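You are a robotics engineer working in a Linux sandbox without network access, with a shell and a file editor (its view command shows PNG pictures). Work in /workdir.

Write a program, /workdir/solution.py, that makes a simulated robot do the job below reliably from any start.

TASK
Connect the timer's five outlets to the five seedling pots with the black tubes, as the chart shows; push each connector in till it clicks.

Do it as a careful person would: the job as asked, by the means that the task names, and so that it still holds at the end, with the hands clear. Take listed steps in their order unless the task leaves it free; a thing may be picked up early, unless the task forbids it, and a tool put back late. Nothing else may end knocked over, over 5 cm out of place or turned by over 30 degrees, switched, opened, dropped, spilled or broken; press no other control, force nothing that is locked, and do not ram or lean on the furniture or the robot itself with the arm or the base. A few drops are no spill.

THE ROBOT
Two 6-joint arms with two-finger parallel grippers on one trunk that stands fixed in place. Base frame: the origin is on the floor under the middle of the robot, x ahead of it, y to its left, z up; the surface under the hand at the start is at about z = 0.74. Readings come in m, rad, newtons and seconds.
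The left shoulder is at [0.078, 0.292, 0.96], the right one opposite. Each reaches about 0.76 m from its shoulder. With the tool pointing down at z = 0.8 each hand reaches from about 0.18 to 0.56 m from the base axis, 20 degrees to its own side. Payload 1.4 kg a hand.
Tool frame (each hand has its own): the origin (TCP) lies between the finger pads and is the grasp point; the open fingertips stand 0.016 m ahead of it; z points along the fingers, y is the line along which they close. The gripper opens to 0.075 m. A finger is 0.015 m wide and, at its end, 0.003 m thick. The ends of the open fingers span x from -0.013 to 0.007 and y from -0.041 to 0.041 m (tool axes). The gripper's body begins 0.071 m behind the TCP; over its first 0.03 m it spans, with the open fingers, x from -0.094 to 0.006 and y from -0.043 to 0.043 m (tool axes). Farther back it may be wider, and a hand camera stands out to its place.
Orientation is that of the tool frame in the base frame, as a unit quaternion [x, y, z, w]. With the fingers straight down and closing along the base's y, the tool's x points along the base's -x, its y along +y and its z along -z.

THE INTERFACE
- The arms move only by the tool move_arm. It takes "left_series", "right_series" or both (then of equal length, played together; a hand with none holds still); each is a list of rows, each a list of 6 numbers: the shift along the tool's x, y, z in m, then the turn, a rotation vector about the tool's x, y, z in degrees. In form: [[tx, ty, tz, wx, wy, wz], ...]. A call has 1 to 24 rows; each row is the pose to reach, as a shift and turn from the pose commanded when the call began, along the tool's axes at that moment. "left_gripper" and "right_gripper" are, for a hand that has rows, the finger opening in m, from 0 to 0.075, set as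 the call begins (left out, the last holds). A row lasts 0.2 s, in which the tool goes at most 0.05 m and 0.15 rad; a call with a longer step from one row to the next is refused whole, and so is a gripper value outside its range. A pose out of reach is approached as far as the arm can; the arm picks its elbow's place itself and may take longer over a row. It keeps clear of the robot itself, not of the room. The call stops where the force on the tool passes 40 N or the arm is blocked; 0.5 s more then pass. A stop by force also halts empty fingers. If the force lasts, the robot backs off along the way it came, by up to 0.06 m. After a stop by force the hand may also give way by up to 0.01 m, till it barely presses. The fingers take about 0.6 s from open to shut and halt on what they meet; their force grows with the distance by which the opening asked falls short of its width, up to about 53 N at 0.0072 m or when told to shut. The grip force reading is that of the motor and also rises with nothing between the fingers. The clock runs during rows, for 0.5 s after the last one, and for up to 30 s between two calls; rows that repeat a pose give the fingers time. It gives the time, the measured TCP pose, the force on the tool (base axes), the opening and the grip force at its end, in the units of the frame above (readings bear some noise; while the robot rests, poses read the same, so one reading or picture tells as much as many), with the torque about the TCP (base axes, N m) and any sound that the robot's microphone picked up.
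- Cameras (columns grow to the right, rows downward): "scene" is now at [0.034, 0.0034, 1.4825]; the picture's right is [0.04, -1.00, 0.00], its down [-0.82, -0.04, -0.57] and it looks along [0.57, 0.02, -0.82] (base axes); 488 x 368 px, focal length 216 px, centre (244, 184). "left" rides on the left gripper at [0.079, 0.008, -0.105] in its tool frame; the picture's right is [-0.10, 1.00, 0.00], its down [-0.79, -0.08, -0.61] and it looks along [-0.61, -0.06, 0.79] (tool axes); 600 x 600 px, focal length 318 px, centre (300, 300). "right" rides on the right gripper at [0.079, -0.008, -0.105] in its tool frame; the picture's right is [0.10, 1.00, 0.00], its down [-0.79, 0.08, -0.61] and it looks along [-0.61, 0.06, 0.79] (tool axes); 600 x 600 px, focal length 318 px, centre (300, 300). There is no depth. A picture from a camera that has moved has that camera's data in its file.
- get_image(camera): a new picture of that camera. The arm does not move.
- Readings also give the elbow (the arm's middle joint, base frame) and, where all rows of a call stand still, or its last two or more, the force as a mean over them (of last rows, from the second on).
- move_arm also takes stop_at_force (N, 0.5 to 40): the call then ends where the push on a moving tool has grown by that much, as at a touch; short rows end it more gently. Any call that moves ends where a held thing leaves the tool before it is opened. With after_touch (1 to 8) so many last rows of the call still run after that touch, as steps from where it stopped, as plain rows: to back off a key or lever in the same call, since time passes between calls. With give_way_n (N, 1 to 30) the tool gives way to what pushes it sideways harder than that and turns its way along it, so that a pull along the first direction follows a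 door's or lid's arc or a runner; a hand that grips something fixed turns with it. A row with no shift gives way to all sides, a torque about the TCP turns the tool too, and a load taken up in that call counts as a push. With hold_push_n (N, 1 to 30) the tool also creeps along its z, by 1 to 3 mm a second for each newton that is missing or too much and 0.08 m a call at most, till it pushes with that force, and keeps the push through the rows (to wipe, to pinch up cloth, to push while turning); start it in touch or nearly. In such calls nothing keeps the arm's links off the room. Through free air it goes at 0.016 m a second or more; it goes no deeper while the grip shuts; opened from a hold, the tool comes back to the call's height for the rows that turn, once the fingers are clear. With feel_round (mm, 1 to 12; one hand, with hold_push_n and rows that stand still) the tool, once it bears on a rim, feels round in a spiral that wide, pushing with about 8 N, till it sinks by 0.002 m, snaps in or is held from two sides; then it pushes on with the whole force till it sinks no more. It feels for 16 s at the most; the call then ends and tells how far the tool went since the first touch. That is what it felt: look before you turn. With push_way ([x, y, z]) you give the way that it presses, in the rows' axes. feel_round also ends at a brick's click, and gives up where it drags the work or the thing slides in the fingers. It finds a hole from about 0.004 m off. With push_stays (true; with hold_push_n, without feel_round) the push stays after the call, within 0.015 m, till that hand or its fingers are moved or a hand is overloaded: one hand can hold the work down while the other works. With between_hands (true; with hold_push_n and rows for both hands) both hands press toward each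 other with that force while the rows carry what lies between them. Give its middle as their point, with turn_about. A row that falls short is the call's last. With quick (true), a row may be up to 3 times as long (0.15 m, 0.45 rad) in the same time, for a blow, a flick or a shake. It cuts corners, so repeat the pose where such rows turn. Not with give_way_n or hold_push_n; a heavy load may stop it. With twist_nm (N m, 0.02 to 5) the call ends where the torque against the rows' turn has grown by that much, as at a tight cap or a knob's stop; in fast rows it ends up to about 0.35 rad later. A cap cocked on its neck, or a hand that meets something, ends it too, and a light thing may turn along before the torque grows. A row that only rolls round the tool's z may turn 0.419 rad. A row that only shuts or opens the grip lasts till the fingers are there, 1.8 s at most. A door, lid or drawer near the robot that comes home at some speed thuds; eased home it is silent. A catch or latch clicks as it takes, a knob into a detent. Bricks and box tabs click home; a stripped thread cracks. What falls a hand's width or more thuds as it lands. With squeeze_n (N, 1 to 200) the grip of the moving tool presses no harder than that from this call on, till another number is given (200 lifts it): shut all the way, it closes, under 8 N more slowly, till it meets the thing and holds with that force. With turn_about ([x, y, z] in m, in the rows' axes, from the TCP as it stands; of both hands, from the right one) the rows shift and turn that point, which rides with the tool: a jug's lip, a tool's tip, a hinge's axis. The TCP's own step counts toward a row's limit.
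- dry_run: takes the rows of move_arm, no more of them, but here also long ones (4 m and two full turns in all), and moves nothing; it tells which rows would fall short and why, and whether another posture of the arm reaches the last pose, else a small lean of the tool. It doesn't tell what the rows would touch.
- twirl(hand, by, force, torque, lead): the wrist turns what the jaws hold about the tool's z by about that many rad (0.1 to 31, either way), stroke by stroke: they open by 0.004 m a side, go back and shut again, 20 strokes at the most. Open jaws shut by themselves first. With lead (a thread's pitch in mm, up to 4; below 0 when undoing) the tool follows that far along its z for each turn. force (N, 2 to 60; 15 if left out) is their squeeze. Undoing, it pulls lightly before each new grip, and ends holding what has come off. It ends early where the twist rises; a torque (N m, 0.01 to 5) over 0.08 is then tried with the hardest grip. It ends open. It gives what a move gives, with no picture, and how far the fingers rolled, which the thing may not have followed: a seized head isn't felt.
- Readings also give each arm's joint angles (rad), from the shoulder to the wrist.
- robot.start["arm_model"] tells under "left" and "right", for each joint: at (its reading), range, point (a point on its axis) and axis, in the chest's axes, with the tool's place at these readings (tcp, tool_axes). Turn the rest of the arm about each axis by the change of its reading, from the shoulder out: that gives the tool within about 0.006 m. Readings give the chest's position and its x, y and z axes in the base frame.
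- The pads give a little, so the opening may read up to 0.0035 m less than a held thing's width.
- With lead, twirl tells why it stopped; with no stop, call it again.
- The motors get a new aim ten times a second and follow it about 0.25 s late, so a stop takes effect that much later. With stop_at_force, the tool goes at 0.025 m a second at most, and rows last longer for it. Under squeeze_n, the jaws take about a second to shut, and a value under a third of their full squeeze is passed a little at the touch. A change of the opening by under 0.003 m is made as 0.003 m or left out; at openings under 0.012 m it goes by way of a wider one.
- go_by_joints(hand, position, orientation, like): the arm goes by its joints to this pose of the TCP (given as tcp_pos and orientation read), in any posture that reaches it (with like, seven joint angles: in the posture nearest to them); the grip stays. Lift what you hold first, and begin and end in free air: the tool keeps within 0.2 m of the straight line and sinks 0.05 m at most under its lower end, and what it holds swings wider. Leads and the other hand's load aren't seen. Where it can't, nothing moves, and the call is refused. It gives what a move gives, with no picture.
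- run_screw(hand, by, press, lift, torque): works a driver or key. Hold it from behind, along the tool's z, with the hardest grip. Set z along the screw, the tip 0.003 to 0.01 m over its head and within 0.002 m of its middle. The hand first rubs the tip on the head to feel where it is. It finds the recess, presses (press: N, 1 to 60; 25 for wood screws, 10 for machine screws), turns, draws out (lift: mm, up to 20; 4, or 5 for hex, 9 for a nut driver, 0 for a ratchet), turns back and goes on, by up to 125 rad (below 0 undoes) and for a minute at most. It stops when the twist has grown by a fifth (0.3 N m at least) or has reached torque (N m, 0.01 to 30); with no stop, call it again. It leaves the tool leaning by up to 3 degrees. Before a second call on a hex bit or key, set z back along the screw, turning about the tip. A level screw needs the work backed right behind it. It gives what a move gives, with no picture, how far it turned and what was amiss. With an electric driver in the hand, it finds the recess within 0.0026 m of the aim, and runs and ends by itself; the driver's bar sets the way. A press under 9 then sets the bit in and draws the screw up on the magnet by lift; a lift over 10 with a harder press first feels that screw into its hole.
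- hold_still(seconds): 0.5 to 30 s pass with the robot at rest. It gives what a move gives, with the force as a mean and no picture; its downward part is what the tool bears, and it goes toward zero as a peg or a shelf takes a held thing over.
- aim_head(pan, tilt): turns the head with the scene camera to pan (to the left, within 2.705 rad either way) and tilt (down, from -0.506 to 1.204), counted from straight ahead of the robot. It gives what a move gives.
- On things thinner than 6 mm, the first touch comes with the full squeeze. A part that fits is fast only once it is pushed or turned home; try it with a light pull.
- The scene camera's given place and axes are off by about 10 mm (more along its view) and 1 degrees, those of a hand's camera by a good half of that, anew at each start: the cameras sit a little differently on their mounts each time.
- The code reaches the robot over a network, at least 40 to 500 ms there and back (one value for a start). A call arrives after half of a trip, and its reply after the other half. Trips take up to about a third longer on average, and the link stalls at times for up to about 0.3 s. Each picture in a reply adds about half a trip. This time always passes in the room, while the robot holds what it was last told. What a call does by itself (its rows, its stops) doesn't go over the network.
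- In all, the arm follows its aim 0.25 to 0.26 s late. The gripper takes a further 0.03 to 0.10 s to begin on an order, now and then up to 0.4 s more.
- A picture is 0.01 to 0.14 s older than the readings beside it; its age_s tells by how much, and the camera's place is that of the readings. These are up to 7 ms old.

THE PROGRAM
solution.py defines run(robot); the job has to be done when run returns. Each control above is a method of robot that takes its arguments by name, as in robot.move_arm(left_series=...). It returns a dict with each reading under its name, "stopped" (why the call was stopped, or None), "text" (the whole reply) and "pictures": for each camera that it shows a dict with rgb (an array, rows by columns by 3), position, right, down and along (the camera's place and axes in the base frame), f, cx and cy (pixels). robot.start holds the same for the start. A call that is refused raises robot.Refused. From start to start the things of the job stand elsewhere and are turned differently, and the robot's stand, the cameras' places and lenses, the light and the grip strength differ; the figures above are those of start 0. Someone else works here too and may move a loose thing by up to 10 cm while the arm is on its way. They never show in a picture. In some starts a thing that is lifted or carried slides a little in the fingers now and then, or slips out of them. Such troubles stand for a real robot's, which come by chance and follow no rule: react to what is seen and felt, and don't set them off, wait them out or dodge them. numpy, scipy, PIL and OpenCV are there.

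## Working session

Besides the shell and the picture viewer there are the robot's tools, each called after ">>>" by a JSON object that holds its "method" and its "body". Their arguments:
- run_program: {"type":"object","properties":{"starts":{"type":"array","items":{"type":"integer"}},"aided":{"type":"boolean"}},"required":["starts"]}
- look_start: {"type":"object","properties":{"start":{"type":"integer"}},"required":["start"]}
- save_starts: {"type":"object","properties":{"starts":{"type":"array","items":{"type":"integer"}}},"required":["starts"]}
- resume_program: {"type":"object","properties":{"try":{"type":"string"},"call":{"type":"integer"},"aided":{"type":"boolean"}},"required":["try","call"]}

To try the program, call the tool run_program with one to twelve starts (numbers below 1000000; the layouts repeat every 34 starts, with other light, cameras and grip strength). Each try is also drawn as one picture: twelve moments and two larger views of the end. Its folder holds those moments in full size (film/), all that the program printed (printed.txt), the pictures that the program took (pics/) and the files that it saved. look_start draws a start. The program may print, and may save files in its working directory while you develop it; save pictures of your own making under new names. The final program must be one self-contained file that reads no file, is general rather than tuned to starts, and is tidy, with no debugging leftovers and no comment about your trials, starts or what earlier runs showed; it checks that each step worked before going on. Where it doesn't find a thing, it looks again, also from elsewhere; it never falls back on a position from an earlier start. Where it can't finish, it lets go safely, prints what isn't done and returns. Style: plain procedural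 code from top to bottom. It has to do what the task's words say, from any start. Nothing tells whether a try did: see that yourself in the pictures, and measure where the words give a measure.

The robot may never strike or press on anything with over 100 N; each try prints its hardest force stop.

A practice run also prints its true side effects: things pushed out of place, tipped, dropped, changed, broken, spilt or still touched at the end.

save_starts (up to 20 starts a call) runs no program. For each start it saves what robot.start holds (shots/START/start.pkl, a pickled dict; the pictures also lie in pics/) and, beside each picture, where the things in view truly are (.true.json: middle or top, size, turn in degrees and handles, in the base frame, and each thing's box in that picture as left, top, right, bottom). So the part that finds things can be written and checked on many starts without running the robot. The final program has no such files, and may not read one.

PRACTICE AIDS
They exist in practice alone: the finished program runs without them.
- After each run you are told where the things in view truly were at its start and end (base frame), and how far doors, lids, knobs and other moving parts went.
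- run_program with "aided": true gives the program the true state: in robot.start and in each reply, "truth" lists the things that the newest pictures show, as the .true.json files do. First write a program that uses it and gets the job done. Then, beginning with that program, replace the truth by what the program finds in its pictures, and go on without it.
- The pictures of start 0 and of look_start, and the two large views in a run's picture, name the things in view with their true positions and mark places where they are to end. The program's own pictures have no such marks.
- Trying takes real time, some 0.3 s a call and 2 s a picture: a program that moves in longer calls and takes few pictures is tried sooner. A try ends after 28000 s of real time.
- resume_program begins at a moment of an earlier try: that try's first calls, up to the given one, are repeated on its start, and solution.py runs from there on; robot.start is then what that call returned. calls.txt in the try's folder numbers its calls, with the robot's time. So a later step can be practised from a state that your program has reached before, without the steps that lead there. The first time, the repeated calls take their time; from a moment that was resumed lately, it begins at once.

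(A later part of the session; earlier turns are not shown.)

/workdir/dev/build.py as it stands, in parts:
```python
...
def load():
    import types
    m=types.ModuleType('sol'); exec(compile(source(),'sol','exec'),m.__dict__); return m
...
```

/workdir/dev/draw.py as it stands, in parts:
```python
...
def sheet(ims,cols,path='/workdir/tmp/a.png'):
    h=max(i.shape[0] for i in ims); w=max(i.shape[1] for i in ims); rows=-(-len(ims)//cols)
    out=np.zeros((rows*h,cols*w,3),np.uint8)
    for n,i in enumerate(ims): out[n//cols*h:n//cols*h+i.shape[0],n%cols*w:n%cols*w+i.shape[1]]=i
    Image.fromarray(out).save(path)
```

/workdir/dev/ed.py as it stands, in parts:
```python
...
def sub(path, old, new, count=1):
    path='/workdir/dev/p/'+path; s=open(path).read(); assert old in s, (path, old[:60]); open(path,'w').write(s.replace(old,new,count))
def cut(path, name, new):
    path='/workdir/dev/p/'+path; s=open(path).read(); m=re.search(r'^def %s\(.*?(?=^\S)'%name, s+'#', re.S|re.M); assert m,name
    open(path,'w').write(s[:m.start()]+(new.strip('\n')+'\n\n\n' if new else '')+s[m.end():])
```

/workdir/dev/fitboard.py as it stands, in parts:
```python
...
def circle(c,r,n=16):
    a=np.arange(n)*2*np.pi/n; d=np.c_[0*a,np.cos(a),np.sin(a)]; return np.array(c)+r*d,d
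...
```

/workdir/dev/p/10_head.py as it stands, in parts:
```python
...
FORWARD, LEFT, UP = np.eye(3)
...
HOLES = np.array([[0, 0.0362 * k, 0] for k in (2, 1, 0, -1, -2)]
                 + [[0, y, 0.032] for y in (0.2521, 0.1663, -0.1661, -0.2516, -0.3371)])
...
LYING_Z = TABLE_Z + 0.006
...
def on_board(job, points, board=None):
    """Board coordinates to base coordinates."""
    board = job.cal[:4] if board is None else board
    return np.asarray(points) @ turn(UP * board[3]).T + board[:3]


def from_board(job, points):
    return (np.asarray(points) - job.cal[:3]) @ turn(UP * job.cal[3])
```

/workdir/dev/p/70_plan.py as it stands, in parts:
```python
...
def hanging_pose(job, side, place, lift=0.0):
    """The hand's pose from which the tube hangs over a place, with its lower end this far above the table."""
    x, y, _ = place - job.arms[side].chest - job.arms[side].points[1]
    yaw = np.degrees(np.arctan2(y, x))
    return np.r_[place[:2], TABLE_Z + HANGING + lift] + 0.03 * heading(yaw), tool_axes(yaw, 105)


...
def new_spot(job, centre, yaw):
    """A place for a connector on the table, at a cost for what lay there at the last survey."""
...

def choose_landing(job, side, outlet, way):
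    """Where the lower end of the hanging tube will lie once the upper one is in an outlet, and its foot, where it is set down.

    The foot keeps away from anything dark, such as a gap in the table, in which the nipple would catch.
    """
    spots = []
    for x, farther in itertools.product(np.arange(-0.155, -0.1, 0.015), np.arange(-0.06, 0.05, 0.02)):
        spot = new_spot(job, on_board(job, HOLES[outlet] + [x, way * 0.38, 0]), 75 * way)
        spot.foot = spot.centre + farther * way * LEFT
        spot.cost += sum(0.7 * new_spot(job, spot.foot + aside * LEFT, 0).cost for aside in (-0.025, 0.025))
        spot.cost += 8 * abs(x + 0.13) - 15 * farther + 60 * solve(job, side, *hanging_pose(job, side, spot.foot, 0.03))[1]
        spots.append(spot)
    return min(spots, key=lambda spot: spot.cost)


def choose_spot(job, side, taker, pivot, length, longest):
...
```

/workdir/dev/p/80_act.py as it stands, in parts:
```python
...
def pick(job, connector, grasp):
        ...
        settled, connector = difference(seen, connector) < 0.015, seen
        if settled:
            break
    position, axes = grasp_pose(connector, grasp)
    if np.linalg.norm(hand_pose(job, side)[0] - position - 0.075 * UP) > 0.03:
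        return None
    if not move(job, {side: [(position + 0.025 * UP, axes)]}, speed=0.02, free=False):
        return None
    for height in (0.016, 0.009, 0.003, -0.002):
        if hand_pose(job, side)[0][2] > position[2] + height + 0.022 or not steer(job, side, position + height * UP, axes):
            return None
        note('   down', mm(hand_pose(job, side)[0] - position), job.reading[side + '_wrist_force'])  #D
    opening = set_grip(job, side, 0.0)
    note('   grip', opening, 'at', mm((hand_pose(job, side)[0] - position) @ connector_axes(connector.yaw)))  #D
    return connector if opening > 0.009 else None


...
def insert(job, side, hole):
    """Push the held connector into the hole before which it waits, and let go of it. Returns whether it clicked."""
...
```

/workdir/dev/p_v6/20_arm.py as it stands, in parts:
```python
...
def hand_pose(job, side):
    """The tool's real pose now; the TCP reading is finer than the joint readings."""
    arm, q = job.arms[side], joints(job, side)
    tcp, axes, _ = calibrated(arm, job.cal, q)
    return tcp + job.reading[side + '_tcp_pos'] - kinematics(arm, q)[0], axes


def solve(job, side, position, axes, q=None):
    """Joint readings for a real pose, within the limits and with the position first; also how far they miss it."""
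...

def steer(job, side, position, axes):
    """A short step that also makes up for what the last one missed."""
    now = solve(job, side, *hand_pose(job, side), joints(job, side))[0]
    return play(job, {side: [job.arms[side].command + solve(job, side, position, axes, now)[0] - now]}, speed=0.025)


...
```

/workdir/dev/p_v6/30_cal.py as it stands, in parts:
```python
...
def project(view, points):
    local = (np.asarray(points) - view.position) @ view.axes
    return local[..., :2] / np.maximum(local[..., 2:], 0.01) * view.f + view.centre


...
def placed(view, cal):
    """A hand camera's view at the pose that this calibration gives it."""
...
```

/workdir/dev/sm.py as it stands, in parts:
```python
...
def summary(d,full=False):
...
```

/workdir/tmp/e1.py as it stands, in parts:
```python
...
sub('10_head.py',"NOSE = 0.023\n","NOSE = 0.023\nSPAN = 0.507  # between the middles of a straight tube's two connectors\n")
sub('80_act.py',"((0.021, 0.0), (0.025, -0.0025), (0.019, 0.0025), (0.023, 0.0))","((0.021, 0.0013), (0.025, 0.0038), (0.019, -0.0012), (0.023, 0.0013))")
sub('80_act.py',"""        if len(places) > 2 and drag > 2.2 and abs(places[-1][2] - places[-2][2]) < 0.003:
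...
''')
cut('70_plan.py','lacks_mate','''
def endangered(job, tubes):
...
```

View /workdir/tmp/a.png

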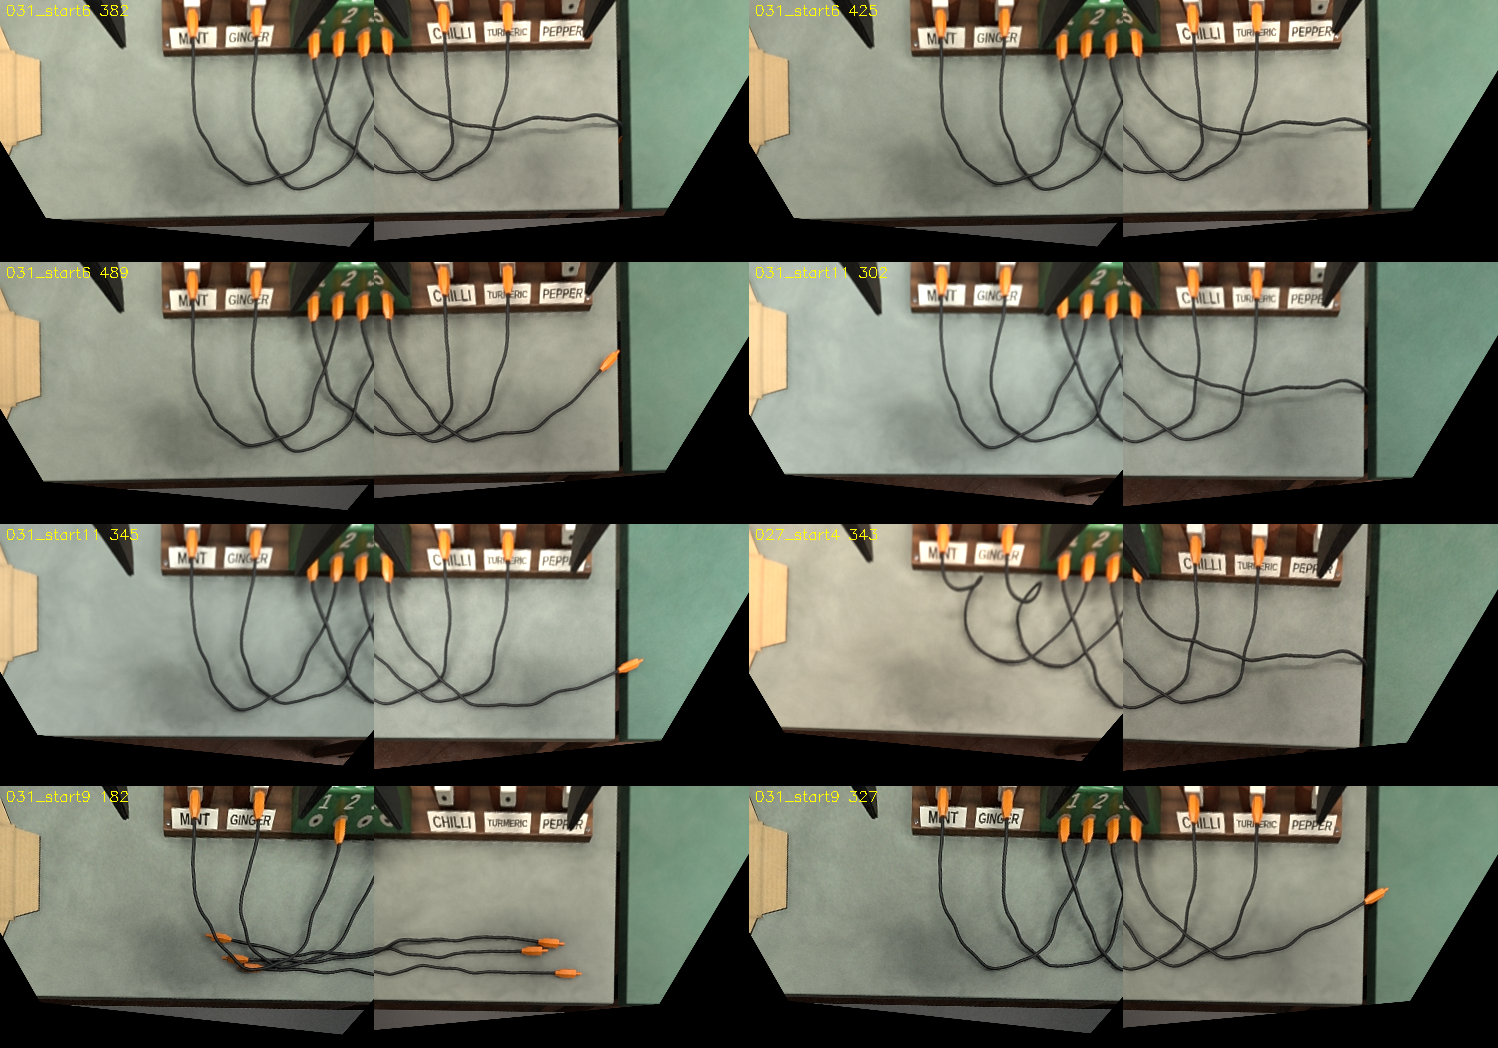

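```bash
cd /workdir; cat > tmp/e3.py <<'E'
import sys; sys.path.insert(0,'/workdir/dev')
from ed import *
cut('70_plan.py','choose_landing','''
def choose_landing(job, side, outlet, way):
    """Where the lower end of the hanging tube will lie once the upper one is in an outlet, and its foot, where it is set down.

    The foot and its way inward keep clear of anything dark, such as a gap in the table, into which the connector would sink.
    """
    spots = []
    for x, reach in itertools.product(np.arange(-0.155, -0.1, 0.015), np.arange(0.3, 0.43, 0.02)):
        spot = new_spot(job, on_board(job, HOLES[outlet] + [x, way * min(reach, 0.38), 0]), 75 * way)
        spot.foot = np.r_[on_board(job, HOLES[outlet] + [x, way * reach, 0])[:2], LYING_Z]
        spot.cost += sum(0.7 * new_spot(job, spot.foot + aside * way * LEFT, 0).cost for aside in (-0.065, -0.025, 0.025))
        spot.cost += 8 * abs(x + 0.13) - 15 * reach + 60 * solve(job, side, *hanging_pose(job, side, spot.foot, 0.03))[1]
        spots.append(spot)
    return min(spots, key=lambda spot: spot.cost)
''')
sub('20_arm.py','def steer(job, side, position, axes):','def steer(job, side, position, axes, speed=0.025):')
sub('20_arm.py','now)[0] - now]}, speed=0.025)','now)[0] - now]}, speed=speed)')
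sub('80_act.py',"""    for height in (0.016, 0.009, 0.003, -0.002):
        if hand_pose(job, side)[0][2] > position[2] + height + 0.022 or not steer(job, side, position + height * UP, axes):""",
"""    for height, speed in ((0.016, 0.025), (0.009, 0.025), (0.003, 0.005), (-0.002, 0.0015)):
        if hand_pose(job, side)[0][2] > position[2] + height + 0.022 or not steer(job, side, position + height * UP, axes, speed):""")
E
python3 tmp/e3.py; python3 dev/build.py; cat > tmp/land.py <<'E'
import sys,glob,re; sys.path.insert(0,'/workdir/dev')
from draw import *
for d in sorted(glob.glob('/workdir/runs/%s_*'%sys.argv[1])):
    jobs={int(f[-8:-4]):f for f in glob.glob(d+'/job*.pkl')}; call=None; out=[]
    for l in open(d+'/log.txt'):
        m=re.match(r'(PICK|UNPLUG).* call (\d+)',l)
        if m: call=int(m[2])
        if l.startswith('LAND') and call in jobs:
            w=l.split(); job=pickle.load(open(jobs[call],'rb'))
            for v in job.above.values(): v.bare=v.bare.astype(np.float32)
            o=int(w[2]); way=[l for l in job.lines if l.outlet==o][0].way
            s=S.choose_landing(job,w[1],o,way); f=S.from_board(job,s.foot)*1000
            out.append('%s%d (%s %s)->(%.0f %.0f)'%(w[1][0],o,w[3][1:],w[-2],f[0],f[1]))
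    print(d[-11:],*out)
E
python3 tmp/land.py 031
```

```text
1366 lines
031_start11 l3 (-125 383.8)->(-125 384) l1 (-125 456.2)->(-125 456) r0 (-155 -347.6)->(-155 -348) r2 (-155 -380.0)->(-155 -360) r4 (-125 -492.4)->(-155 -372) r4 (-140 -492.4)->(-155 -372)
031_start19 l3 (-110 383.8)->(-110 384) l1 (-140 456.2)->(-140 456) r0 (-125 -347.6)->(-125 -348) r2 (-155 -360.0)->(-155 -380) r4 (-125 -492.4)->(-125 -372)
031_start33 l0 (-155 -347.6)->(-155 -348) l2 (-140 -380.0)->(-140 -380) l4 (-140 -392.4)->(-140 -372) l3 (-125 383.8)->(-125 384) l1 (-155 456.2)->(-155 456)
/031_start6 l0 (-125 -287.6)->(-125 -288) l3 (-125 383.8)->(-125 384) l1 (-125 456.2)->(-140 456) r2 (-125 -380.0)->(-155 -380) r4 (-125 -492.4)->(-155 -372) r4 (-125 -492.4)->(-155 -372) r4 (-110 -492.4)->(-155 -372)
/031_start8 l3 (-125 383.8)->(-125 384) l1 (-140 456.2)->(-155 456) r0 (-140 -347.6)->(-140 -348) r2 (-125 -380.0)->(-155 -380) r2 (-155 -380.0)->(-155 -380) r4 (-110 -492.4)->(-110 -372)
/031_start9 l3 (-125 383.8)->(-125 384) l1 (-155 456.2)->(-155 456) r0 (-125 -347.6)->(-125 -348) r2 (-125 -380.0)->(-140 -380) r4 (-125 -492.4)->(-140 -372)
```

```bash
cd /workdir; cat > dev/br.py <<'E'
import sys,re,glob; sys.path.insert(0,'/workdir/dev')
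from sm import summary
ok=re.compile(r't\d+ f\d+ p\d+( #\d+ [LR]\(.*?\)(\[.*?\])? h g1\d\.\d (land\d \(.*?\) \S+|T\d+) IN\d s\.+P!)?$')
for a in sys.argv[1:]:
    for d in sorted(glob.glob('/workdir/runs/%s'%(a if '_' in a else a+'_*'))):
        L=summary(d); print('==',d.split('/')[-1],'layout',int(d.split('start')[1])%34,len(L)-2,'rounds',L[-1])
        for l in L[1:]:
            if not ok.match(l): print('  ',l[:230])
            elif 'IN9' in l and '-9' in sys.argv: print('  ok',l[:60])
E
```

```text
(no output)
```

>>> {"method": "run_program", "body": {"starts": [47,48,49,51,52,54,40], "aided": true}}

```text
start 47: the program ran to its end; ended at 610 s after 355 calls; force stops 0; side effects: none; picture: runs/032_start47/film.png
truly, at the start (base frame, m): drip tube middle [0.24, -0.085, 0.743]; tube connector middle [0.23, 0.169, 0.746], turned 2.0 degrees; tube connector middle [0.25, -0.338, 0.746], turned -178.0 degrees; drip tube middle [0.311, 0.104, 0.743]; tube connector middle [0.367, 0.351, 0.746], turned -6.0 degrees; tube connector middle [0.266, -0.144, 0.746], turned 180.0 degrees; drip tube middle [0.313, 0.09, 0.745]; tube connector middle [0.3, 0.344, 0.746], turned 5.0 degrees; tube connector middle [0.338, -0.162, 0.751], turned -171.0 degrees; drip tube middle [0.358, -0.066, 0.743]; tube connector middle [0.361, 0.185, 0.746], turned 12.0 degrees; tube connector middle [0.338, -0.318, 0.746], turned 180.0 degrees; drip tube middle [0.391, -0.001, 0.746]; tube connector middle [0.325, 0.242, 0.746], turned 19.0 degrees; tube connector middle [0.419, -0.253, 0.746], turned -180.0 degrees
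truly, at the end (base frame, m): drip tube middle [0.318, 0.194, 0.768]; tube connector middle [0.44, 0.076, 0.775], turned -90.0 degrees; tube connector middle [0.442, 0.29, 0.808], turned -90.0 degrees; drip tube middle [0.321, 0.129, 0.763]; tube connector middle [0.44, 0.004, 0.776], turned -90.0 degrees; tube connector middle [0.442, 0.205, 0.807], turned -92.0 degrees; drip tube middle [0.323, -0.173, 0.77]; tube connector middle [0.442, -0.295, 0.808], turned -90.0 degrees; tube connector middle [0.44, -0.033, 0.776], turned -88.0 degrees; drip tube middle [0.323, -0.099, 0.767]; tube connector middle [0.442, -0.21, 0.808], turned -90.0 degrees; tube connector middle [0.44, 0.039, 0.776], turned -89.0 degrees; drip tube middle [0.324, -0.027, 0.764]; tube connector middle [0.442, -0.125, 0.808], turned -88.0 degrees; tube connector middle [0.44, 0.112, 0.776], turned -89.0 degrees; brown sampler box lid flap middle [0.395, 0.563, 0.741], turned to -0.0 degrees (shut 90.0, open 0.0)
truly, parts that move: brown sampler box lid flap turns from 90 (shut) to 0 (open) degrees: 0 at the start, 0 to 0 on the way, -0 at the end; brown sampler box back wall turns from 90 (shut) to 0 (open) degrees: -0 at the start, -0 to -0 on the way, -0 at the end; brown sampler box right back ear turns from 90 (shut) to 0 (open) degrees: 0 at the start, 0 to 0 on the way, 0 at the end
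All five outlets are connected as the chart shows.
plugged 10 time 606.9

start 48: the program ran to its end; ended at 851 s after 465 calls; force stops 0; side effects: none; picture: runs/032_start48/film.png
truly, at the start (base frame, m): drip tube middle [0.227, 0.046, 0.743]; tube connector middle [0.233, 0.299, 0.746], turned -1.0 degrees; tube connector middle [0.222, -0.208, 0.746], turned 179.0 degrees; drip tube middle [0.301, 0.133, 0.743]; tube connector middle [0.328, 0.386, 0.746], turned -6.0 degrees; tube connector middle [0.273, -0.119, 0.746], turned 174.0 degrees; drip tube middle [0.431, 0.134, 0.743]; tube connector middle [0.432, 0.389, 0.746], turned 0.0 degrees; tube connector middle [0.431, -0.12, 0.746], turned 180.0 degrees; drip tube middle [0.363, 0.168, 0.743]; tube connector middle [0.365, 0.422, 0.746], turned 0.0 degrees; tube connector middle [0.361, -0.086, 0.746], turned 180.0 degrees; drip tube middle [0.411, 0.037, 0.743]; tube connector middle [0.405, 0.29, 0.746], turned 1.0 degrees; tube connector middle [0.418, -0.217, 0.746], turned -179.0 degrees
truly, at the end (base frame, m): drip tube middle [0.325, 0.023, 0.762]; tube connector middle [0.439, 0.162, 0.775], turned -90.0 degrees; tube connector middle [0.442, -0.075, 0.808], turned -89.0 degrees; drip tube middle [0.323, -0.046, 0.765]; tube connector middle [0.442, -0.16, 0.807], turned -90.0 degrees; tube connector middle [0.44, 0.09, 0.776], turned -89.0 degrees; drip tube middle [0.324, -0.123, 0.768]; tube connector middle [0.44, 0.018, 0.776], turned -88.0 degrees; tube connector middle [0.442, -0.245, 0.808], turned -90.0 degrees; drip tube middle [0.318, 0.239, 0.767]; tube connector middle [0.44, 0.126, 0.776], turned -90.0 degrees; tube connector middle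 [0.442, 0.34, 0.807], turned -90.0 degrees; drip tube middle [0.319, 0.164, 0.765]; tube connector middle [0.44, 0.054, 0.776], turned -91.0 degrees; tube connector middle [0.442, 0.255, 0.808], turned -90.0 degrees; brown sampler box lid flap middle [0.395, 0.613, 0.741], turned to -0.0 degrees (shut 90.0, open 0.0)
truly, parts that move: brown sampler box lid flap turns from 90 (shut) to 0 (open) degrees: 0 at the start, 0 to 0 on the way, -0 at the end; brown sampler box right lid wing turns from 90 (shut) to 0 (open) degrees: 0 at the start, 0 to 0 on the way, 0 at the end; brown sampler box lid turns from 90 (shut) to 0 (open) degrees: 0 at the start, 0 to 0 on the way, 0 at the end; brown sampler box left lid wing turns from 90 (shut) to 0 (open) degrees: 0 at the start, 0 to 0 on the way, 0 at the end; brown sampler box right back ear turns from 90 (shut) to 0 (open) degrees: 0 at the start, 0 to 0 on the way, 0 at the end; brown sampler box back wall turns from 90 (shut) to 0 (open) degrees: -0 at the start, -0 to -0 on the way, -0 at the end
All five outlets are connected as the chart shows.
plugged 10 time 846.6

start 49: the program ran to its end; ended at 762 s after 370 calls; force stops 0; side effects: none; picture: runs/032_start49/film.png
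truly, at the start (base frame, m): drip tube middle [0.252, 0.014, 0.743]; tube connector middle [0.254, 0.268, 0.746], turned -1.0 degrees; tube connector middle [0.249, -0.24, 0.746], turned 179.0 degrees; drip tube middle [0.333, 0.078, 0.743]; tube connector middle [0.323, 0.332, 0.746], turned 2.0 degrees; tube connector middle [0.343, -0.175, 0.746], turned -178.0 degrees; drip tube middle [0.302, -0.096, 0.744]; tube connector middle [0.353, 0.153, 0.747], turned -16.0 degrees; tube connector middle [0.264, -0.347, 0.746], turned 172.0 degrees; drip tube middle [0.403, 0.019, 0.743]; tube connector middle [0.43, 0.272, 0.746], turned -7.0 degrees; tube connector middle [0.376, -0.233, 0.746], turned 174.0 degrees; drip tube middle [0.428, -0.077, 0.743]; tube connector middle [0.436, 0.177, 0.746], turned -6.0 degrees; tube connector middle [0.428, -0.331, 0.746], turned -180.0 degrees
truly, at the end (base frame, m): drip tube middle [0.317, 0.143, 0.77]; tube connector middle [0.44, 0.026, 0.775], turned -90.0 degrees; tube connector middle [0.442, 0.24, 0.808], turned -90.0 degrees; drip tube middle [0.322, -0.146, 0.766]; tube connector middle [0.442, -0.26, 0.808], turned -90.0 degrees; tube connector middle [0.44, -0.011, 0.776], turned -89.0 degrees; drip tube middle [0.318, 0.069, 0.764]; tube connector middle [0.44, -0.046, 0.776], turned -90.0 degrees; tube connector middle [0.442, 0.155, 0.808], turned -91.0 degrees; drip tube middle [0.327, -0.082, 0.765]; tube connector middle [0.441, -0.176, 0.807], turned -87.0 degrees; tube connector middle [0.44, 0.062, 0.776], turned -90.0 degrees; drip tube middle [0.324, -0.225, 0.772]; tube connector middle [0.442, -0.345, 0.808], turned -90.0 degrees; tube connector middle [0.44, -0.083, 0.776], turned -88.0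 degrees; brown sampler box lid flap middle [0.395, 0.513, 0.741], turned to -0.0 degrees (shut 90.0, open 0.0)
truly, parts that move: brown sampler box lid flap turns from 90 (shut) to 0 (open) degrees: 0 at the start, 0 to 0 on the way, -0 at the end; brown sampler box right back ear turns from 90 (shut) to 0 (open) degrees: 0 at the start, 0 to 0 on the way, 0 at the end
All five outlets are connected as the chart shows.
plugged 10 time 757.6

start 51: the program ran to its end; ended at 1088 s after 560 calls; force stops 0; side effects: none; picture: runs/032_start51/film.png
truly, at the start (base frame, m): drip tube middle [0.326, 0.049, 0.743]; tube connector middle [0.354, 0.302, 0.746], turned -6.0 degrees; tube connector middle [0.299, -0.203, 0.746], turned 174.0 degrees; drip tube middle [0.378, -0.119, 0.743]; tube connector middle [0.367, 0.134, 0.746], turned -1.0 degrees; tube connector middle [0.408, -0.371, 0.746], turned -172.0 degrees; drip tube middle [0.492, -0.118, 0.743]; tube connector middle [0.486, 0.136, 0.746], turned 5.0 degrees; tube connector middle [0.478, -0.371, 0.746], turned 175.0 degrees; drip tube middle [0.428, 0.011, 0.744]; tube connector middle [0.436, 0.26, 0.747], turned 167.0 degrees; tube connector middle [0.496, -0.229, 0.746], turned 25.0 degrees; drip tube middle [0.47, -0.06, 0.743]; tube connector middle [0.479, 0.194, 0.746], turned -3.0 degrees; brown sampler box lid flap middle [0.445, 0.513, 0.741], turned to 0.0 degrees (shut 90.0, open 0.0); brown sampler box right lid wing middle [0.349, 0.611, 0.741], turned to 0.0 degrees (shut 90.0, open 0.0)
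truly, at the end (base frame, m): drip tube middle [0.368, 0.145, 0.766]; tube connector middle [0.49, 0.026, 0.774], turned -90.0 degrees; tube connector middle [0.492, 0.24, 0.808], turned -90.0 degrees; drip tube middle [0.372, -0.072, 0.764]; tube connector middle [0.492, -0.175, 0.808], turned -89.0 degrees; tube connector middle [0.491, 0.061, 0.776], turned -87.0 degrees; drip tube middle [0.396, -0.154, 0.794]; tube connector middle [0.488, -0.344, 0.808], turned -93.0 degrees; tube connector middle [0.44, 0.08, 0.754], turned -36.0 degrees; drip tube middle [0.374, 0.083, 0.765]; tube connector middle [0.49, -0.046, 0.775], turned 90.0 degrees; tube connector middle [0.492, 0.155, 0.808], turned 89.0 degrees; drip tube middle [0.372, -0.147, 0.77]; tube connector middle [0.492, -0.26, 0.808], turned -89.0 degrees; tube connector middle [0.49, -0.011, 0.776], turned -89.0 degrees; brown sampler box right lid wing middle [0.349, 0.611, 0.741], turned to 0.0 degrees (shut 90.0, open 0.0)
truly, parts that move: brown sampler box lid flap turns from 90 (shut) to 0 (open) degrees: 0 at the start, 0 to 0 on the way, 0 at the end; brown sampler box right lid wing turns from 90 (shut) to 0 (open) degrees: 0 at the start, 0 to 0 on the way, 0 at the end; brown sampler box lid turns from 90 (shut) to 0 (open) degrees: 0 at the start, 0 to 0 on the way, 0 at the end; brown sampler box right back ear turns from 90 (shut) to 0 (open) degrees: 0 at the start, 0 to 0 on the way, 0 at the end; brown sampler box back wall turns from 90 (shut) to 0 (open) degrees: -0 at the start, -0 to -0 on the way, -0 at the end; brown sampler box left lid wing turns from 90 (shut) to 0 (open) degrees: 0 at the start, 0 to 0 on the way, 0 at the end
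Not connected: outlet 5 - too many attempts have failed
plugged 8 time 1082.4

start 52: the program ran to its end; ended at 2213 s after 1056 calls; force stops 4, the hardest at 56 N; side effects: none; picture: runs/032_start52/film.png
truly, at the start (base frame, m): drip tube middle [0.333, 0.062, 0.743]; tube connector middle [0.344, 0.316, 0.746], turned -3.0 degrees; tube connector middle [0.321, -0.192, 0.746], turned 177.0 degrees; drip tube middle [0.388, 0.175, 0.743]; tube connector middle [0.39, 0.429, 0.746], turned 0.0 degrees; tube connector middle [0.387, -0.079, 0.746], turned 180.0 degrees; drip tube middle [0.425, 0.039, 0.743]; tube connector middle [0.408, 0.292, 0.746], turned 4.0 degrees; tube connector middle [0.442, -0.214, 0.746], turned -176.0 degrees; drip tube middle [0.499, 0.225, 0.744]; tube connector middle [0.501, 0.476, 0.746], turned 10.0 degrees; tube connector middle [0.471, -0.026, 0.746], turned 177.0 degrees; drip tube middle [0.494, 0.102, 0.743]; tube connector middle [0.472, 0.355, 0.746], turned 4.0 degrees; tube connector middle [0.504, -0.152, 0.746], turned -177.0 degrees
truly, at the end (base frame, m): drip tube middle [0.424, 0.078, 0.761]; tube connector middle [0.54, 0.212, 0.775], turned -91.0 degrees; tube connector middle [0.542, -0.026, 0.807], turned -88.0 degrees; drip tube middle [0.4, 0.251, 0.751]; tube connector middle [0.542, 0.104, 0.776], turned -90.0 degrees; tube connector middle [0.449, 0.462, 0.746], turned -43.0 degrees; drip tube middle [0.448, 0.073, 0.774]; tube connector middle [0.4, 0.309, 0.747], turned -31.0 degrees; tube connector middle [0.538, -0.129, 0.746], turned 35.0 degrees; drip tube middle [0.37, -0.069, 0.757]; tube connector middle [0.542, 0.068, 0.776], turned -91.0 degrees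; tube connector middle [0.393, -0.258, 0.747], turned -107.0 degrees; drip tube middle [0.422, 0.008, 0.766]; tube connector middle [0.54, 0.14, 0.775], turned -91.0 degrees; tube connector middle [0.542, -0.11, 0.807], turned -90.0 degrees; brown sampler box lid flap middle [0.495, 0.664, 0.741], turned to -0.0 degrees (shut 90.0, open 0.0)
truly, parts that move: brown sampler box lid flap turns from 90 (shut) to 0 (open) degrees: 0 at the start, 0 to 0 on the way, -0 at the end; brown sampler box right lid wing turns from 90 (shut) to 0 (open) degrees: 0 at the start, 0 to 0 on the way, 0 at the end; brown sampler box lid turns from 90 (shut) to 0 (open) degrees: 0 at the start, 0 to 0 on the way, -0 at the end
Not connected: outlet 2, 4, 5 - time
plugged 6 time 2208.3

start 54: the program ran to its end; ended at 732 s after 356 calls; force stops 0; side effects: none; picture: runs/032_start54/film.png
truly, at the start (base frame, m): drip tube middle [0.285, -0.086, 0.744]; tube connector middle [0.242, 0.164, 0.746], turned 7.0 degrees; tube connector middle [0.334, -0.335, 0.746], turned -170.0 degrees; drip tube middle [0.289, 0.043, 0.743]; tube connector middle [0.298, 0.296, 0.746], turned 3.0 degrees; tube connector middle [0.257, -0.209, 0.746], turned 173.0 degrees; drip tube middle [0.298, -0.062, 0.743]; tube connector middle [0.336, 0.189, 0.746], turned -9.0 degrees; tube connector middle [0.26, -0.313, 0.746], turned 171.0 degrees; drip tube middle [0.416, 0.081, 0.743]; tube connector middle [0.411, 0.335, 0.746], turned 1.0 degrees; tube connector middle [0.421, -0.173, 0.746], turned -179.0 degrees; drip tube middle [0.375, 0.009, 0.743]; tube connector middle [0.379, 0.263, 0.746], turned -1.0 degrees; tube connector middle [0.372, -0.245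, 0.746], turned 179.0 degrees
truly, at the end (base frame, m): drip tube middle [0.322, -0.094, 0.767]; tube connector middle [0.442, -0.21, 0.808], turned -90.0 degrees; tube connector middle [0.44, 0.039, 0.776], turned -89.0 degrees; drip tube middle [0.323, -0.171, 0.771]; tube connector middle [0.442, -0.295, 0.808], turned -90.0 degrees; tube connector middle [0.44, -0.033, 0.776], turned -88.0 degrees; drip tube middle [0.323, -0.027, 0.766]; tube connector middle [0.442, -0.125, 0.808], turned -88.0 degrees; tube connector middle [0.44, 0.112, 0.776], turned -89.0 degrees; drip tube middle [0.318, 0.188, 0.769]; tube connector middle [0.44, 0.076, 0.775], turned -91.0 degrees; tube connector middle [0.442, 0.29, 0.808], turned -90.0 degrees; drip tube middle [0.319, 0.121, 0.764]; tube connector middle [0.44, 0.004, 0.776], turned -90.0 degrees; tube connector middle [0.442, 0.205, 0.807], turned -92.0 degrees; brown sampler box lid flap middle [0.395, 0.563, 0.741], turned to -0.0 degrees (shut 90.0, open 0.0)
truly, parts that move: brown sampler box lid flap turns from 90 (shut) to 0 (open) degrees: 0 at the start, 0 to 0 on the way, -0 at the end; brown sampler box right lid wing turns from 90 (shut) to 0 (open) degrees: 0 at the start, 0 to 0 on the way, 0 at the end; brown sampler box lid turns from 90 (shut) to 0 (open) degrees: 0 at the start, 0 to 0 on the way, 0 at the end; brown sampler box left lid wing turns from 90 (shut) to 0 (open) degrees: 0 at the start, 0 to 0 on the way, 0 at the end; brown sampler box right back ear turns from 90 (shut) to 0 (open) degrees: 0 at the start, 0 to 0 on the way, 0 at the end; brown sampler box back wall turns from 90 (shut) to 0 (open) degrees: -0 at the start, -0 to -0 on the way, 0 at the end
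All five outlets are connected as the chart shows.
plugged 10 time 727.0

start 40: the program ran to its end; ended at 599 s after 326 calls; force stops 0; side effects: none; picture: runs/032_start40/film.png
truly, at the start (base frame, m): drip tube middle [0.233, 0.135, 0.743]; tube connector middle [0.247, 0.389, 0.746], turned -3.0 degrees; tube connector middle [0.219, -0.119, 0.746], turned 177.0 degrees; drip tube middle [0.296, 0.095, 0.743]; tube connector middle [0.335, 0.346, 0.746], turned -8.0 degrees; tube connector middle [0.259, -0.156, 0.746], turned 172.0 degrees; drip tube middle [0.298, 0.001, 0.744]; tube connector middle [0.263, 0.25, 0.746], turned 20.0 degrees; tube connector middle [0.293, -0.252, 0.746], turned 178.0 degrees; drip tube middle [0.358, -0.018, 0.743]; tube connector middle [0.369, 0.236, 0.746], turned -3.0 degrees; tube connector middle [0.347, -0.271, 0.746], turned 177.0 degrees; drip tube middle [0.409, 0.148, 0.743]; tube connector middle [0.4, 0.402, 0.746], turned 2.0 degrees; tube connector middle [0.419, -0.105, 0.746], turned -178.0 degrees
truly, at the end (base frame, m): drip tube middle [0.319, 0.176, 0.765]; tube connector middle [0.44, 0.054, 0.776], turned -90.0 degrees; tube connector middle [0.442, 0.255, 0.808], turned -91.0 degrees; drip tube middle [0.322, -0.045, 0.767]; tube connector middle [0.442, -0.16, 0.808], turned -90.0 degrees; tube connector middle [0.44, 0.089, 0.776], turned -88.0 degrees; drip tube middle [0.323, -0.122, 0.77]; tube connector middle [0.442, -0.245, 0.808], turned -90.0 degrees; tube connector middle [0.44, 0.017, 0.776], turned -88.0 degrees; drip tube middle [0.326, 0.018, 0.763]; tube connector middle [0.439, 0.162, 0.775], turned -90.0 degrees; tube connector middle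 [0.442, -0.076, 0.807], turned -88.0 degrees; drip tube middle [0.318, 0.24, 0.771]; tube connector middle [0.441, 0.126, 0.776], turned -92.0 degrees; tube connector middle [0.442, 0.34, 0.808], turned -90.0 degrees; brown sampler box lid flap middle [0.395, 0.613, 0.741], turned to -0.0 degrees (shut 90.0, open 0.0)
truly, parts that move: brown sampler box lid flap turns from 90 (shut) to 0 (open) degrees: 0 at the start, 0 to 0 on the way, -0 at the end; brown sampler box right lid wing turns from 90 (shut) to 0 (open) degrees: 0 at the start, 0 to 0 on the way, 0 at the end; brown sampler box lid turns from 90 (shut) to 0 (open) degrees: 0 at the start, 0 to 0 on the way, 0 at the end; brown sampler box back wall turns from 90 (shut) to 0 (open) degrees: -0 at the start, -0 to -0 on the way, -0 at the end; brown sampler box right back ear turns from 90 (shut) to 0 (open) degrees: 0 at the start, 0 to 0 on the way, 0 at the end
All five outlets are connected as the chart shows.
plugged 10 time 594.7
```

```bash
cd /workdir; python3 dev/br.py 032_start47 032_start48 032_start49 032_start54 032_start40; python3 dev/sm.py 032_start51 032_start52 | cut -c1-250
```

```text
== 032_start47 layout 13 12 rounds t606 f0 p10
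   t39 f10 p0 #28 L(-225 128 y93 c0.04)[180 36 0] h g12.5 lay(-186 157 y86)
   t173 f8 p2 #103 L(-190 157 y84 c0.14)[-15 36 0] h g12.5 UNFIT(-0.3 0.8 -5.2 0.56) lay(-167 215 y88)
== 032_start48 layout 14 18 rounds t846 f0 p10
   t160 f8 p2 #87 L(-49 200 y91 c0.04)[-15 36 0] h g11.9 land3 (-155 344) 383.8 IN3 s....P s...P!
   t519 f2 p8 #278 R(-24 -207 y-90 c0.17)[180 36 -28] h g10.8 lay(-111 -275 y-98)
   t545 f2 p8 #293 R(-92 -269 y-94 c0.16)[15 36 0] h NOHOVER
   t562 f2 p8 #302 R(-91 -269 y-94 c0.20)[30 36 0] h NOHOVER
   t577 f2 p8 #311 R(-91 -269 y-94 c0.19)[15 36 -10] h
   t590 f2 p8 #318 R(-91 -269 y-93 c0.19)[180 36 0] h
   t603 f2 p8 #325 L(-24 226 y80 c0.11)[0 36 -28] h g10.8 lay(-117 280 y98)
   t629 f2 p8 #340 R(-154 -213 y-106 c0.67)[180 36 0] h g11.9 lay(-131 -272 y-88)
   t653 f2 p8 #355 R(-128 -271 y-89 c0.72)[15 36 0] h g11.1 land4 (-155 -372) -372.4 IN4 s s s s lay(-109 116 y84)
== 032_start49 layout 15 13 rounds t757 f0 p10
   t124 f9 p1 #61 L(-152 333 y75 c0.48) h g12.3 UNFIT(-1.3 -0.2 -4.2 0.73) lay(-98 342 y86)
   t457 f4 p6 #223 R(-111 -164 y-86 c0.13)[15 36 0] h g12.5 UNFIT(-0.5 2.0 -1.0 0.61) lay(-114 -222 y-90)
   t610 f2 p8 #297 R(-25 -321 y-89 c0.11)[0 12 28] h g10.8 lay(-105 -343 y-98)
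== 032_start54 layout 20 10 rounds t727 f0 p10
   t184 f8 p2 #96 L(-43 295 y92 c0.06)[-15 36 0] h g12.4 land1 (-155 416) 456.2 IN1 s.......PP!
   t442 f4 p6 #219 R(-137 -390 y-72 c0.08) h g12.4 land2 (-110 -340) -340.0 IN2 s.......P s.........P!
== 032_start40 layout 6 10 rounds t594 f0 p10
   t382 f4 p6 #208 R(-195 -245 y-93 c0.07)[30 36 0] h g11.4 land2 (-125 -380) -380.0 IN2 UNFIT(1.2 0.4 -1.4 0.45) s...P!
== 032_start51
LINES [(3, 6, 'left'), (1, 5, 'left'), (0, 7, 'right'), (2, 8, 'right'), (4, 9, 'right')] [ 0.5055 -0.0107 0.7751 -0.0002]
t43 f10 p0 #28 L(-69 269 y75 c0.06) h g12.4 land3 (-110 344) 383.8 IN3 s............ s............ s........P!
t206 f9 p1 #101 L(-93 334 y60 c0.03) h g12.4 T500 IN6 s....P!
t260 f8 p2 #130 L(-152 307 y68 c0.03) h g12.4 land1 (-125 416) 456.2 IN1 s....P!
t321 f7 p3 #160 L(-70 383 y50 c0.04) h g12.4 T499 IN5 s....P!
t374 f6 p4 #189 R(-97 -361 y-81 c0.06) h g12.4 land0 (-140 -308) -347.6 IN0 s....PP!
t446 f5 p5 #223 R(-126 -307 y-65 c0.04) h g12.4 T500 IN7 s...P!
t496 f4 p6 #251 R(-25 -352 y-90 c0.09)[0 36 28] h g10.9 lay(-122 -365 y-100)
t525 f4 p6 #266 R(-40 -303 y-90 c0.02)[15 36 10] h g10.9 land2 (-155 -380) -380.0 IN2 s...P!
t585 f3 p7 #296 R(-141 -379 y-67 c0.03) h g10.9 T497 IN8 s...P!
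t636 f2 p8 #324 R(-114 -393 y-101 c0.04) h g12.4 land4 (-155 -372) -372.4 IN4 s...P!
t698 f1 p9 #353 R(-141 -352 y-40 c0.02) h g12.4 T496 IN9 s...P!
t749 f0 p9! | UNPLUG right 4 call 381 g12.4 pull10 <391:pop> pull16 land4 (-155 -372) -372.4 <394:blocked> lay(-105 115 y84) ASTRAY
t803 f1 p8!
t807 f1 p8!
t811 f1 p8! #411 R(-59 87 y73 c0.15)[40 12 0] ASTRAY h
t831 f1 p8!
t834 f1 p8!
t838 f1 p8! #426 R(-59 87 y72 c0.30)[40 12 0] h
t856 f1 p8!
t860 f1 p8!
t864 f1 p8! #440 R(-59 87 y73 c0.21)[40 12 0] h
t881 f1 p8!
t885 f1 p8!
t889 f1 p8! #454 R(-59 87 y73 c0.18)[40 12 0] h
t907 f1 p8!
t910 f1 p8!
t914 f1 p8! #468 R(-59 87 y73 c0.16)[40 12 0] h
t932 f1 p8!
t936 f1 p8!
t940 f1 p8! #482 R(-59 88 y73 c0.36)[40 12 0] ASTRAY h
t959 f1 p8!
t963 f1 p8!
t967 f1 p8! #497 R(-59 87 y73 c0.33)[40 12 0] ASTRAY h
t986 f1 p8!
t990 f1 p8!
t994 f1 p8! #512 R(-59 87 y73 c0.23)[40 12 0] h
t1011 f1 p8!
t1015 f1 p8!
t1019 f1 p8! #526 R(-59 88 y73 c0.10)[40 12 0] h
t1036 f1 p8!
t1040 f1 p8!
t1044 f1 p8! #540 R(-59 87 y72 c0.23)[40 12 0] h
t1062 f1 p8!
t1066 f1 p8!
t1070 f1 p8! #554 R(-59 88 y72 c0.42)[40 12 0] h
== 032_start52
LINES [(0, 7, 'left'), (2, 8, 'left'), (4, 9, 'left'), (3, 6, 'left'), (1, 5, 'left')] [0.5574 0.1518 0.7749 0.0248]
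t46 f10 p0 #28 L(-211 175 y89 c0.05) h g12.6 land0 (-155 -308) -347.6 IN0 s...P!
t117 f9 p1 #59 R(-150 -273 y-51 c0.07) h g12.6 T501 IN7 s...P!
t170 f8 p2 #87 L(-83 214 y96 c0.09) h g12.6 land2 (-155 -380) -380.0 IN2 s....P!
t246 f7 p3 #119 R(-134 -370 y-55 c0.13) h g12.6 T499 IN8 s....P!
t301 f6 p4 #148 L(-147 152 y95 c0.05) h g12.6 land4 (-155 -372) -372.4 IN4 s.....P!
t378 f5 p5 #181 R(-133 -373 y-34 c0.03)[-15 36 0] h g12.6 T495 IN9 s....P!
t434 f4 p5! | UNPLUG left 4 call 210 g12.6 <220:pop> pull10 land4 (-155 -372) -372.4 <222:pop,force> lay(-112 116 y86)
t469 f6 p4 #229 L(-52 348 y86 c0.06) h g12.6 land4 (-155 -372) -372.4 IN4 s.. s........ lay(-116 76 y86)
t577 f6 p4 #279 L(-118 82 y67 c0.08) h g12.6 land4 (-110 -372) -372.4 IN4 s....P!
t653 f5 p5 #313 R(-103 -395 y-36 c0.04) h g12.3 T498 IN9 s...P!
t706 f4 p5! | UNPLUG left 4 call 341 g12.6 <351:pop> pull10 land4 (-155 -372) -372.4 <353:pop> IN4 s......P!
t788 f5 p5 #376 R(-155 -378 y-24 c0.06) h g12.6 T499 IN9 s...P!
t841 f4 p5! | UNPLUG left 4 call 404 g12.3 <414:pop> pull10 land4 (-110 -372) -372.4 <416:pop> IN4 s......P!
t925 f5 p5 #441 R(-109 -354 y-1 c0.05) h g12.6 T499 IN9 s...P!
t981 f4 p5! | UNPLUG left 4 call 470 g11.1 pull10 <481:pop> pull16 land4 (-155 -372) -372.4 <483:pop> IN4 UNFIT(-0.8 0.0 -4.6 0.65) lay(-97 114 y84)
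t1045 f6 p4 #496 L(-95 119 y63 c0.07) h g11.1 land4 (-125 -372) -372.4 IN4 s.. s....P!
t1134 f5 p5 #537 R(-160 -364 y-12 c0.08)[-15 36 0] h g12.3 T497 IN9 s...P! ASTRAY
t1188 f4 p5! | UNPLUG left 4 call 566 g10.8 <576:pop> pull10 land4 (-125 -372) -372.4 <578:pop> IN4 s...P!
t1262 f5 p5 #598 R(-140 -437 y171 c0.48)[180 36 0] h g0.0
t1282 f5 p5 #611 R(-143 -436 y175 c0.57)[180 12 0] h g0.0
t1302 f5 p5 #624 R(-142 -436 y177 c0.62)[160 36 0] h g0.0
t1323 f5 p5 #637 R(-141 -436 y-7 c0.64) h g0.0 <647:force>
t1353 f5 p5
t1357 f5 p5 | UNPLUG left 4 call 654 g10.8 pull10 <664:pop> pull16 land4 (-125 -372) -372.4 IN4 s............P!
t1459 f4 p5!
t1463 f4 p5!
t1467 f4 p5!
t1471 f4 p5! | UNPLUG left 4 call 704 g10.8 <714:pop> pull10 land4 (-110 -372) -372.4 IN4 s.....P!
t1550 f5 p5 #738 R(-162 -327 y-10 c0.17) h g11.1 T500 IN9 s s s.......PP <780:blocked>P!P! ASTRAY
t1648 f4 p5! | UNPLUG left 4 call 789 g10.8 <799:pop> pull10 land4 (-125 -372) -372.4 <801:pop> IN4 s...P!
t1721 f5 p5 #821 R(-128 -401 y-15 c0.03) h g11.1 T500 IN9 s...P!
t1775 f4 p5! | UNPLUG left 4 call 849 g10.8 pull10 <860:pop> pull16 land4 (-125 -372) -372.4 <862:pop> IN4 s....P!
t1853 f5 p5 #883 R(-131 -384 y-9 c0.07) h g10.8 T502 IN9 s.....P!
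t1914 f4 p6 #913 L(-163 289 y83 c0.05) h g12.6 land3 (-125 344) 383.8 IN3 s....P!
t1979 f3 p6! | UNPLUG left 4 call 944 g10.8 <954:pop> pull10 land4 (-155 -372) -372.4 <956:pop> IN4 s....P!
t2055 f4 p6 #977 R(-171 -438 y-14 c0.63) h g0.0
t2076 f4 p6 #990 R(-175 -435 y178 c0.62)[180 36 0] h g0.0
t2097 f4 p6 #1003 R(-175 -436 y178 c0.63)[180 12 0] h g0.0 <1013:force> <1015:force>
t2124 f3 p6! ASTRAY
t2131 f4 p6 | UNPLUG left 4 call 1022 g10.8 pull10 <1032:pop> pull16 land4 (-155 -372) -372.4 IN4 s....P!
t2208 f4 p6
```

```bash
cd /workdir; grep -h -B7 "^SURVEY 0 t 749" runs/032_start51/log.txt | sed 's/np.float32//g' | cut -c1-260; grep -h -B7 "^SURVEY 4 t 434" runs/032_start52/log.txt | sed 's/np.float32//g'| cut -c1-260; python3 - <<'E'
import sys; sys.path.insert(0,'/workdir/dev')
from draw import *
ims=[]
for run,cs in (('032_start51',(380,381)),('032_start52',(209,210))):
  for c in cs:
    v,cal,cov,rd=pickle.load(open('/workdir/runs/%s/view%04d.pkl'%(run,c),'rb')); v=S.placed(v,cal); job=NS(cal=cal)
    im=np.ascontiguousarray(v.rgb.copy())
    for h in range(10):
        p=S.project(v,S.on_board(job,S.HOLES[h]+[-0.013,0,0.002])); cv2.circle(im,tuple(map(int,p)),2,(0,255,255),-1)
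    ims.append(np.ascontiguousarray(im[::-1,::-1][100:480]))
sheet(ims,2)
E
```

```text
   call 375 t 742.8 ['heard: snap']
   push 16 [8.9 0.6 0.9] snap 0.0124 True
   moved left call 379 t 749.5 err [-0.4  0.4 -0. ] surprise [ -7.   1.  -1. -20. -10.  -8.] [0 1 1 0 0 0]
   moved right call 379 t 749.5 err [-0.3 -0.5  1.5] surprise [ 1. -4. -4.  3.  2. -1.] [ 1 -1 -1  1  1  1]
   holes left call 380 [] of 10 dots
   holes right call 381 [] of 11 dots
   seated {0: [(1.0), (1.0)], 1: [(1.0), (1.0)], 2: [(1.0), (1.0)], 3: [(1.0), (1.0)], 4: [(1.0), (0.99)], 5: [(1.0), (0.0)], 6: [(1.0), (1.0)], 7: [(1.0), (1.0)], 8: [(0.12), (1.0)], 9: [(0.13), (0.01)]}
SURVEY 0 t 749.5 plugged {0, 1, 2, 3, 4, 5, 6, 7, 8} []
   moved left call 208 t 434.0 err [-0.3  0.8 -1.6] surprise [  0. -17.   3.  -2.   6.   1.] [ 1  0  1 -1  1  1]
   moved right call 208 t 434.0 err [-0.2  0.8 -1.5] surprise [ 1.  4. -0. -2. -5.  2.] [ 1  1 -1  1 -1  1]
   holes left call 209 [1, 3, 5, 6] of 21 dots
   absorbed 4 points, rms px 0.08 local [ 0.1  0.8  0.4 -0.2 -0.8  1.9]
   holes right call 210 [1, 3, 6] of 6 dots
   absorbed 3 points, rms px 0.07 local [ 0.7 -0.6  0.3 -0.5 -1.5 -1.5]
   seated {0: [(1.0), (1.0)], 2: [(1.0), (1.0)], 4: [(1.0), (1.0)], 7: [(1.0), (1.0)], 8: [(0.04), (1.0)], 9: [(0.0), (0.0)]}
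SURVEY 4 t 434.0 plugged {0, 2, 4, 7, 8} ['(-165 289 0 y90 c0.05)', '(-52 348 0 y87 c0.09)', '(-83 -158 0 y-89 c0.20)', '(-170 -212 0 y-75 c0.75)']
```

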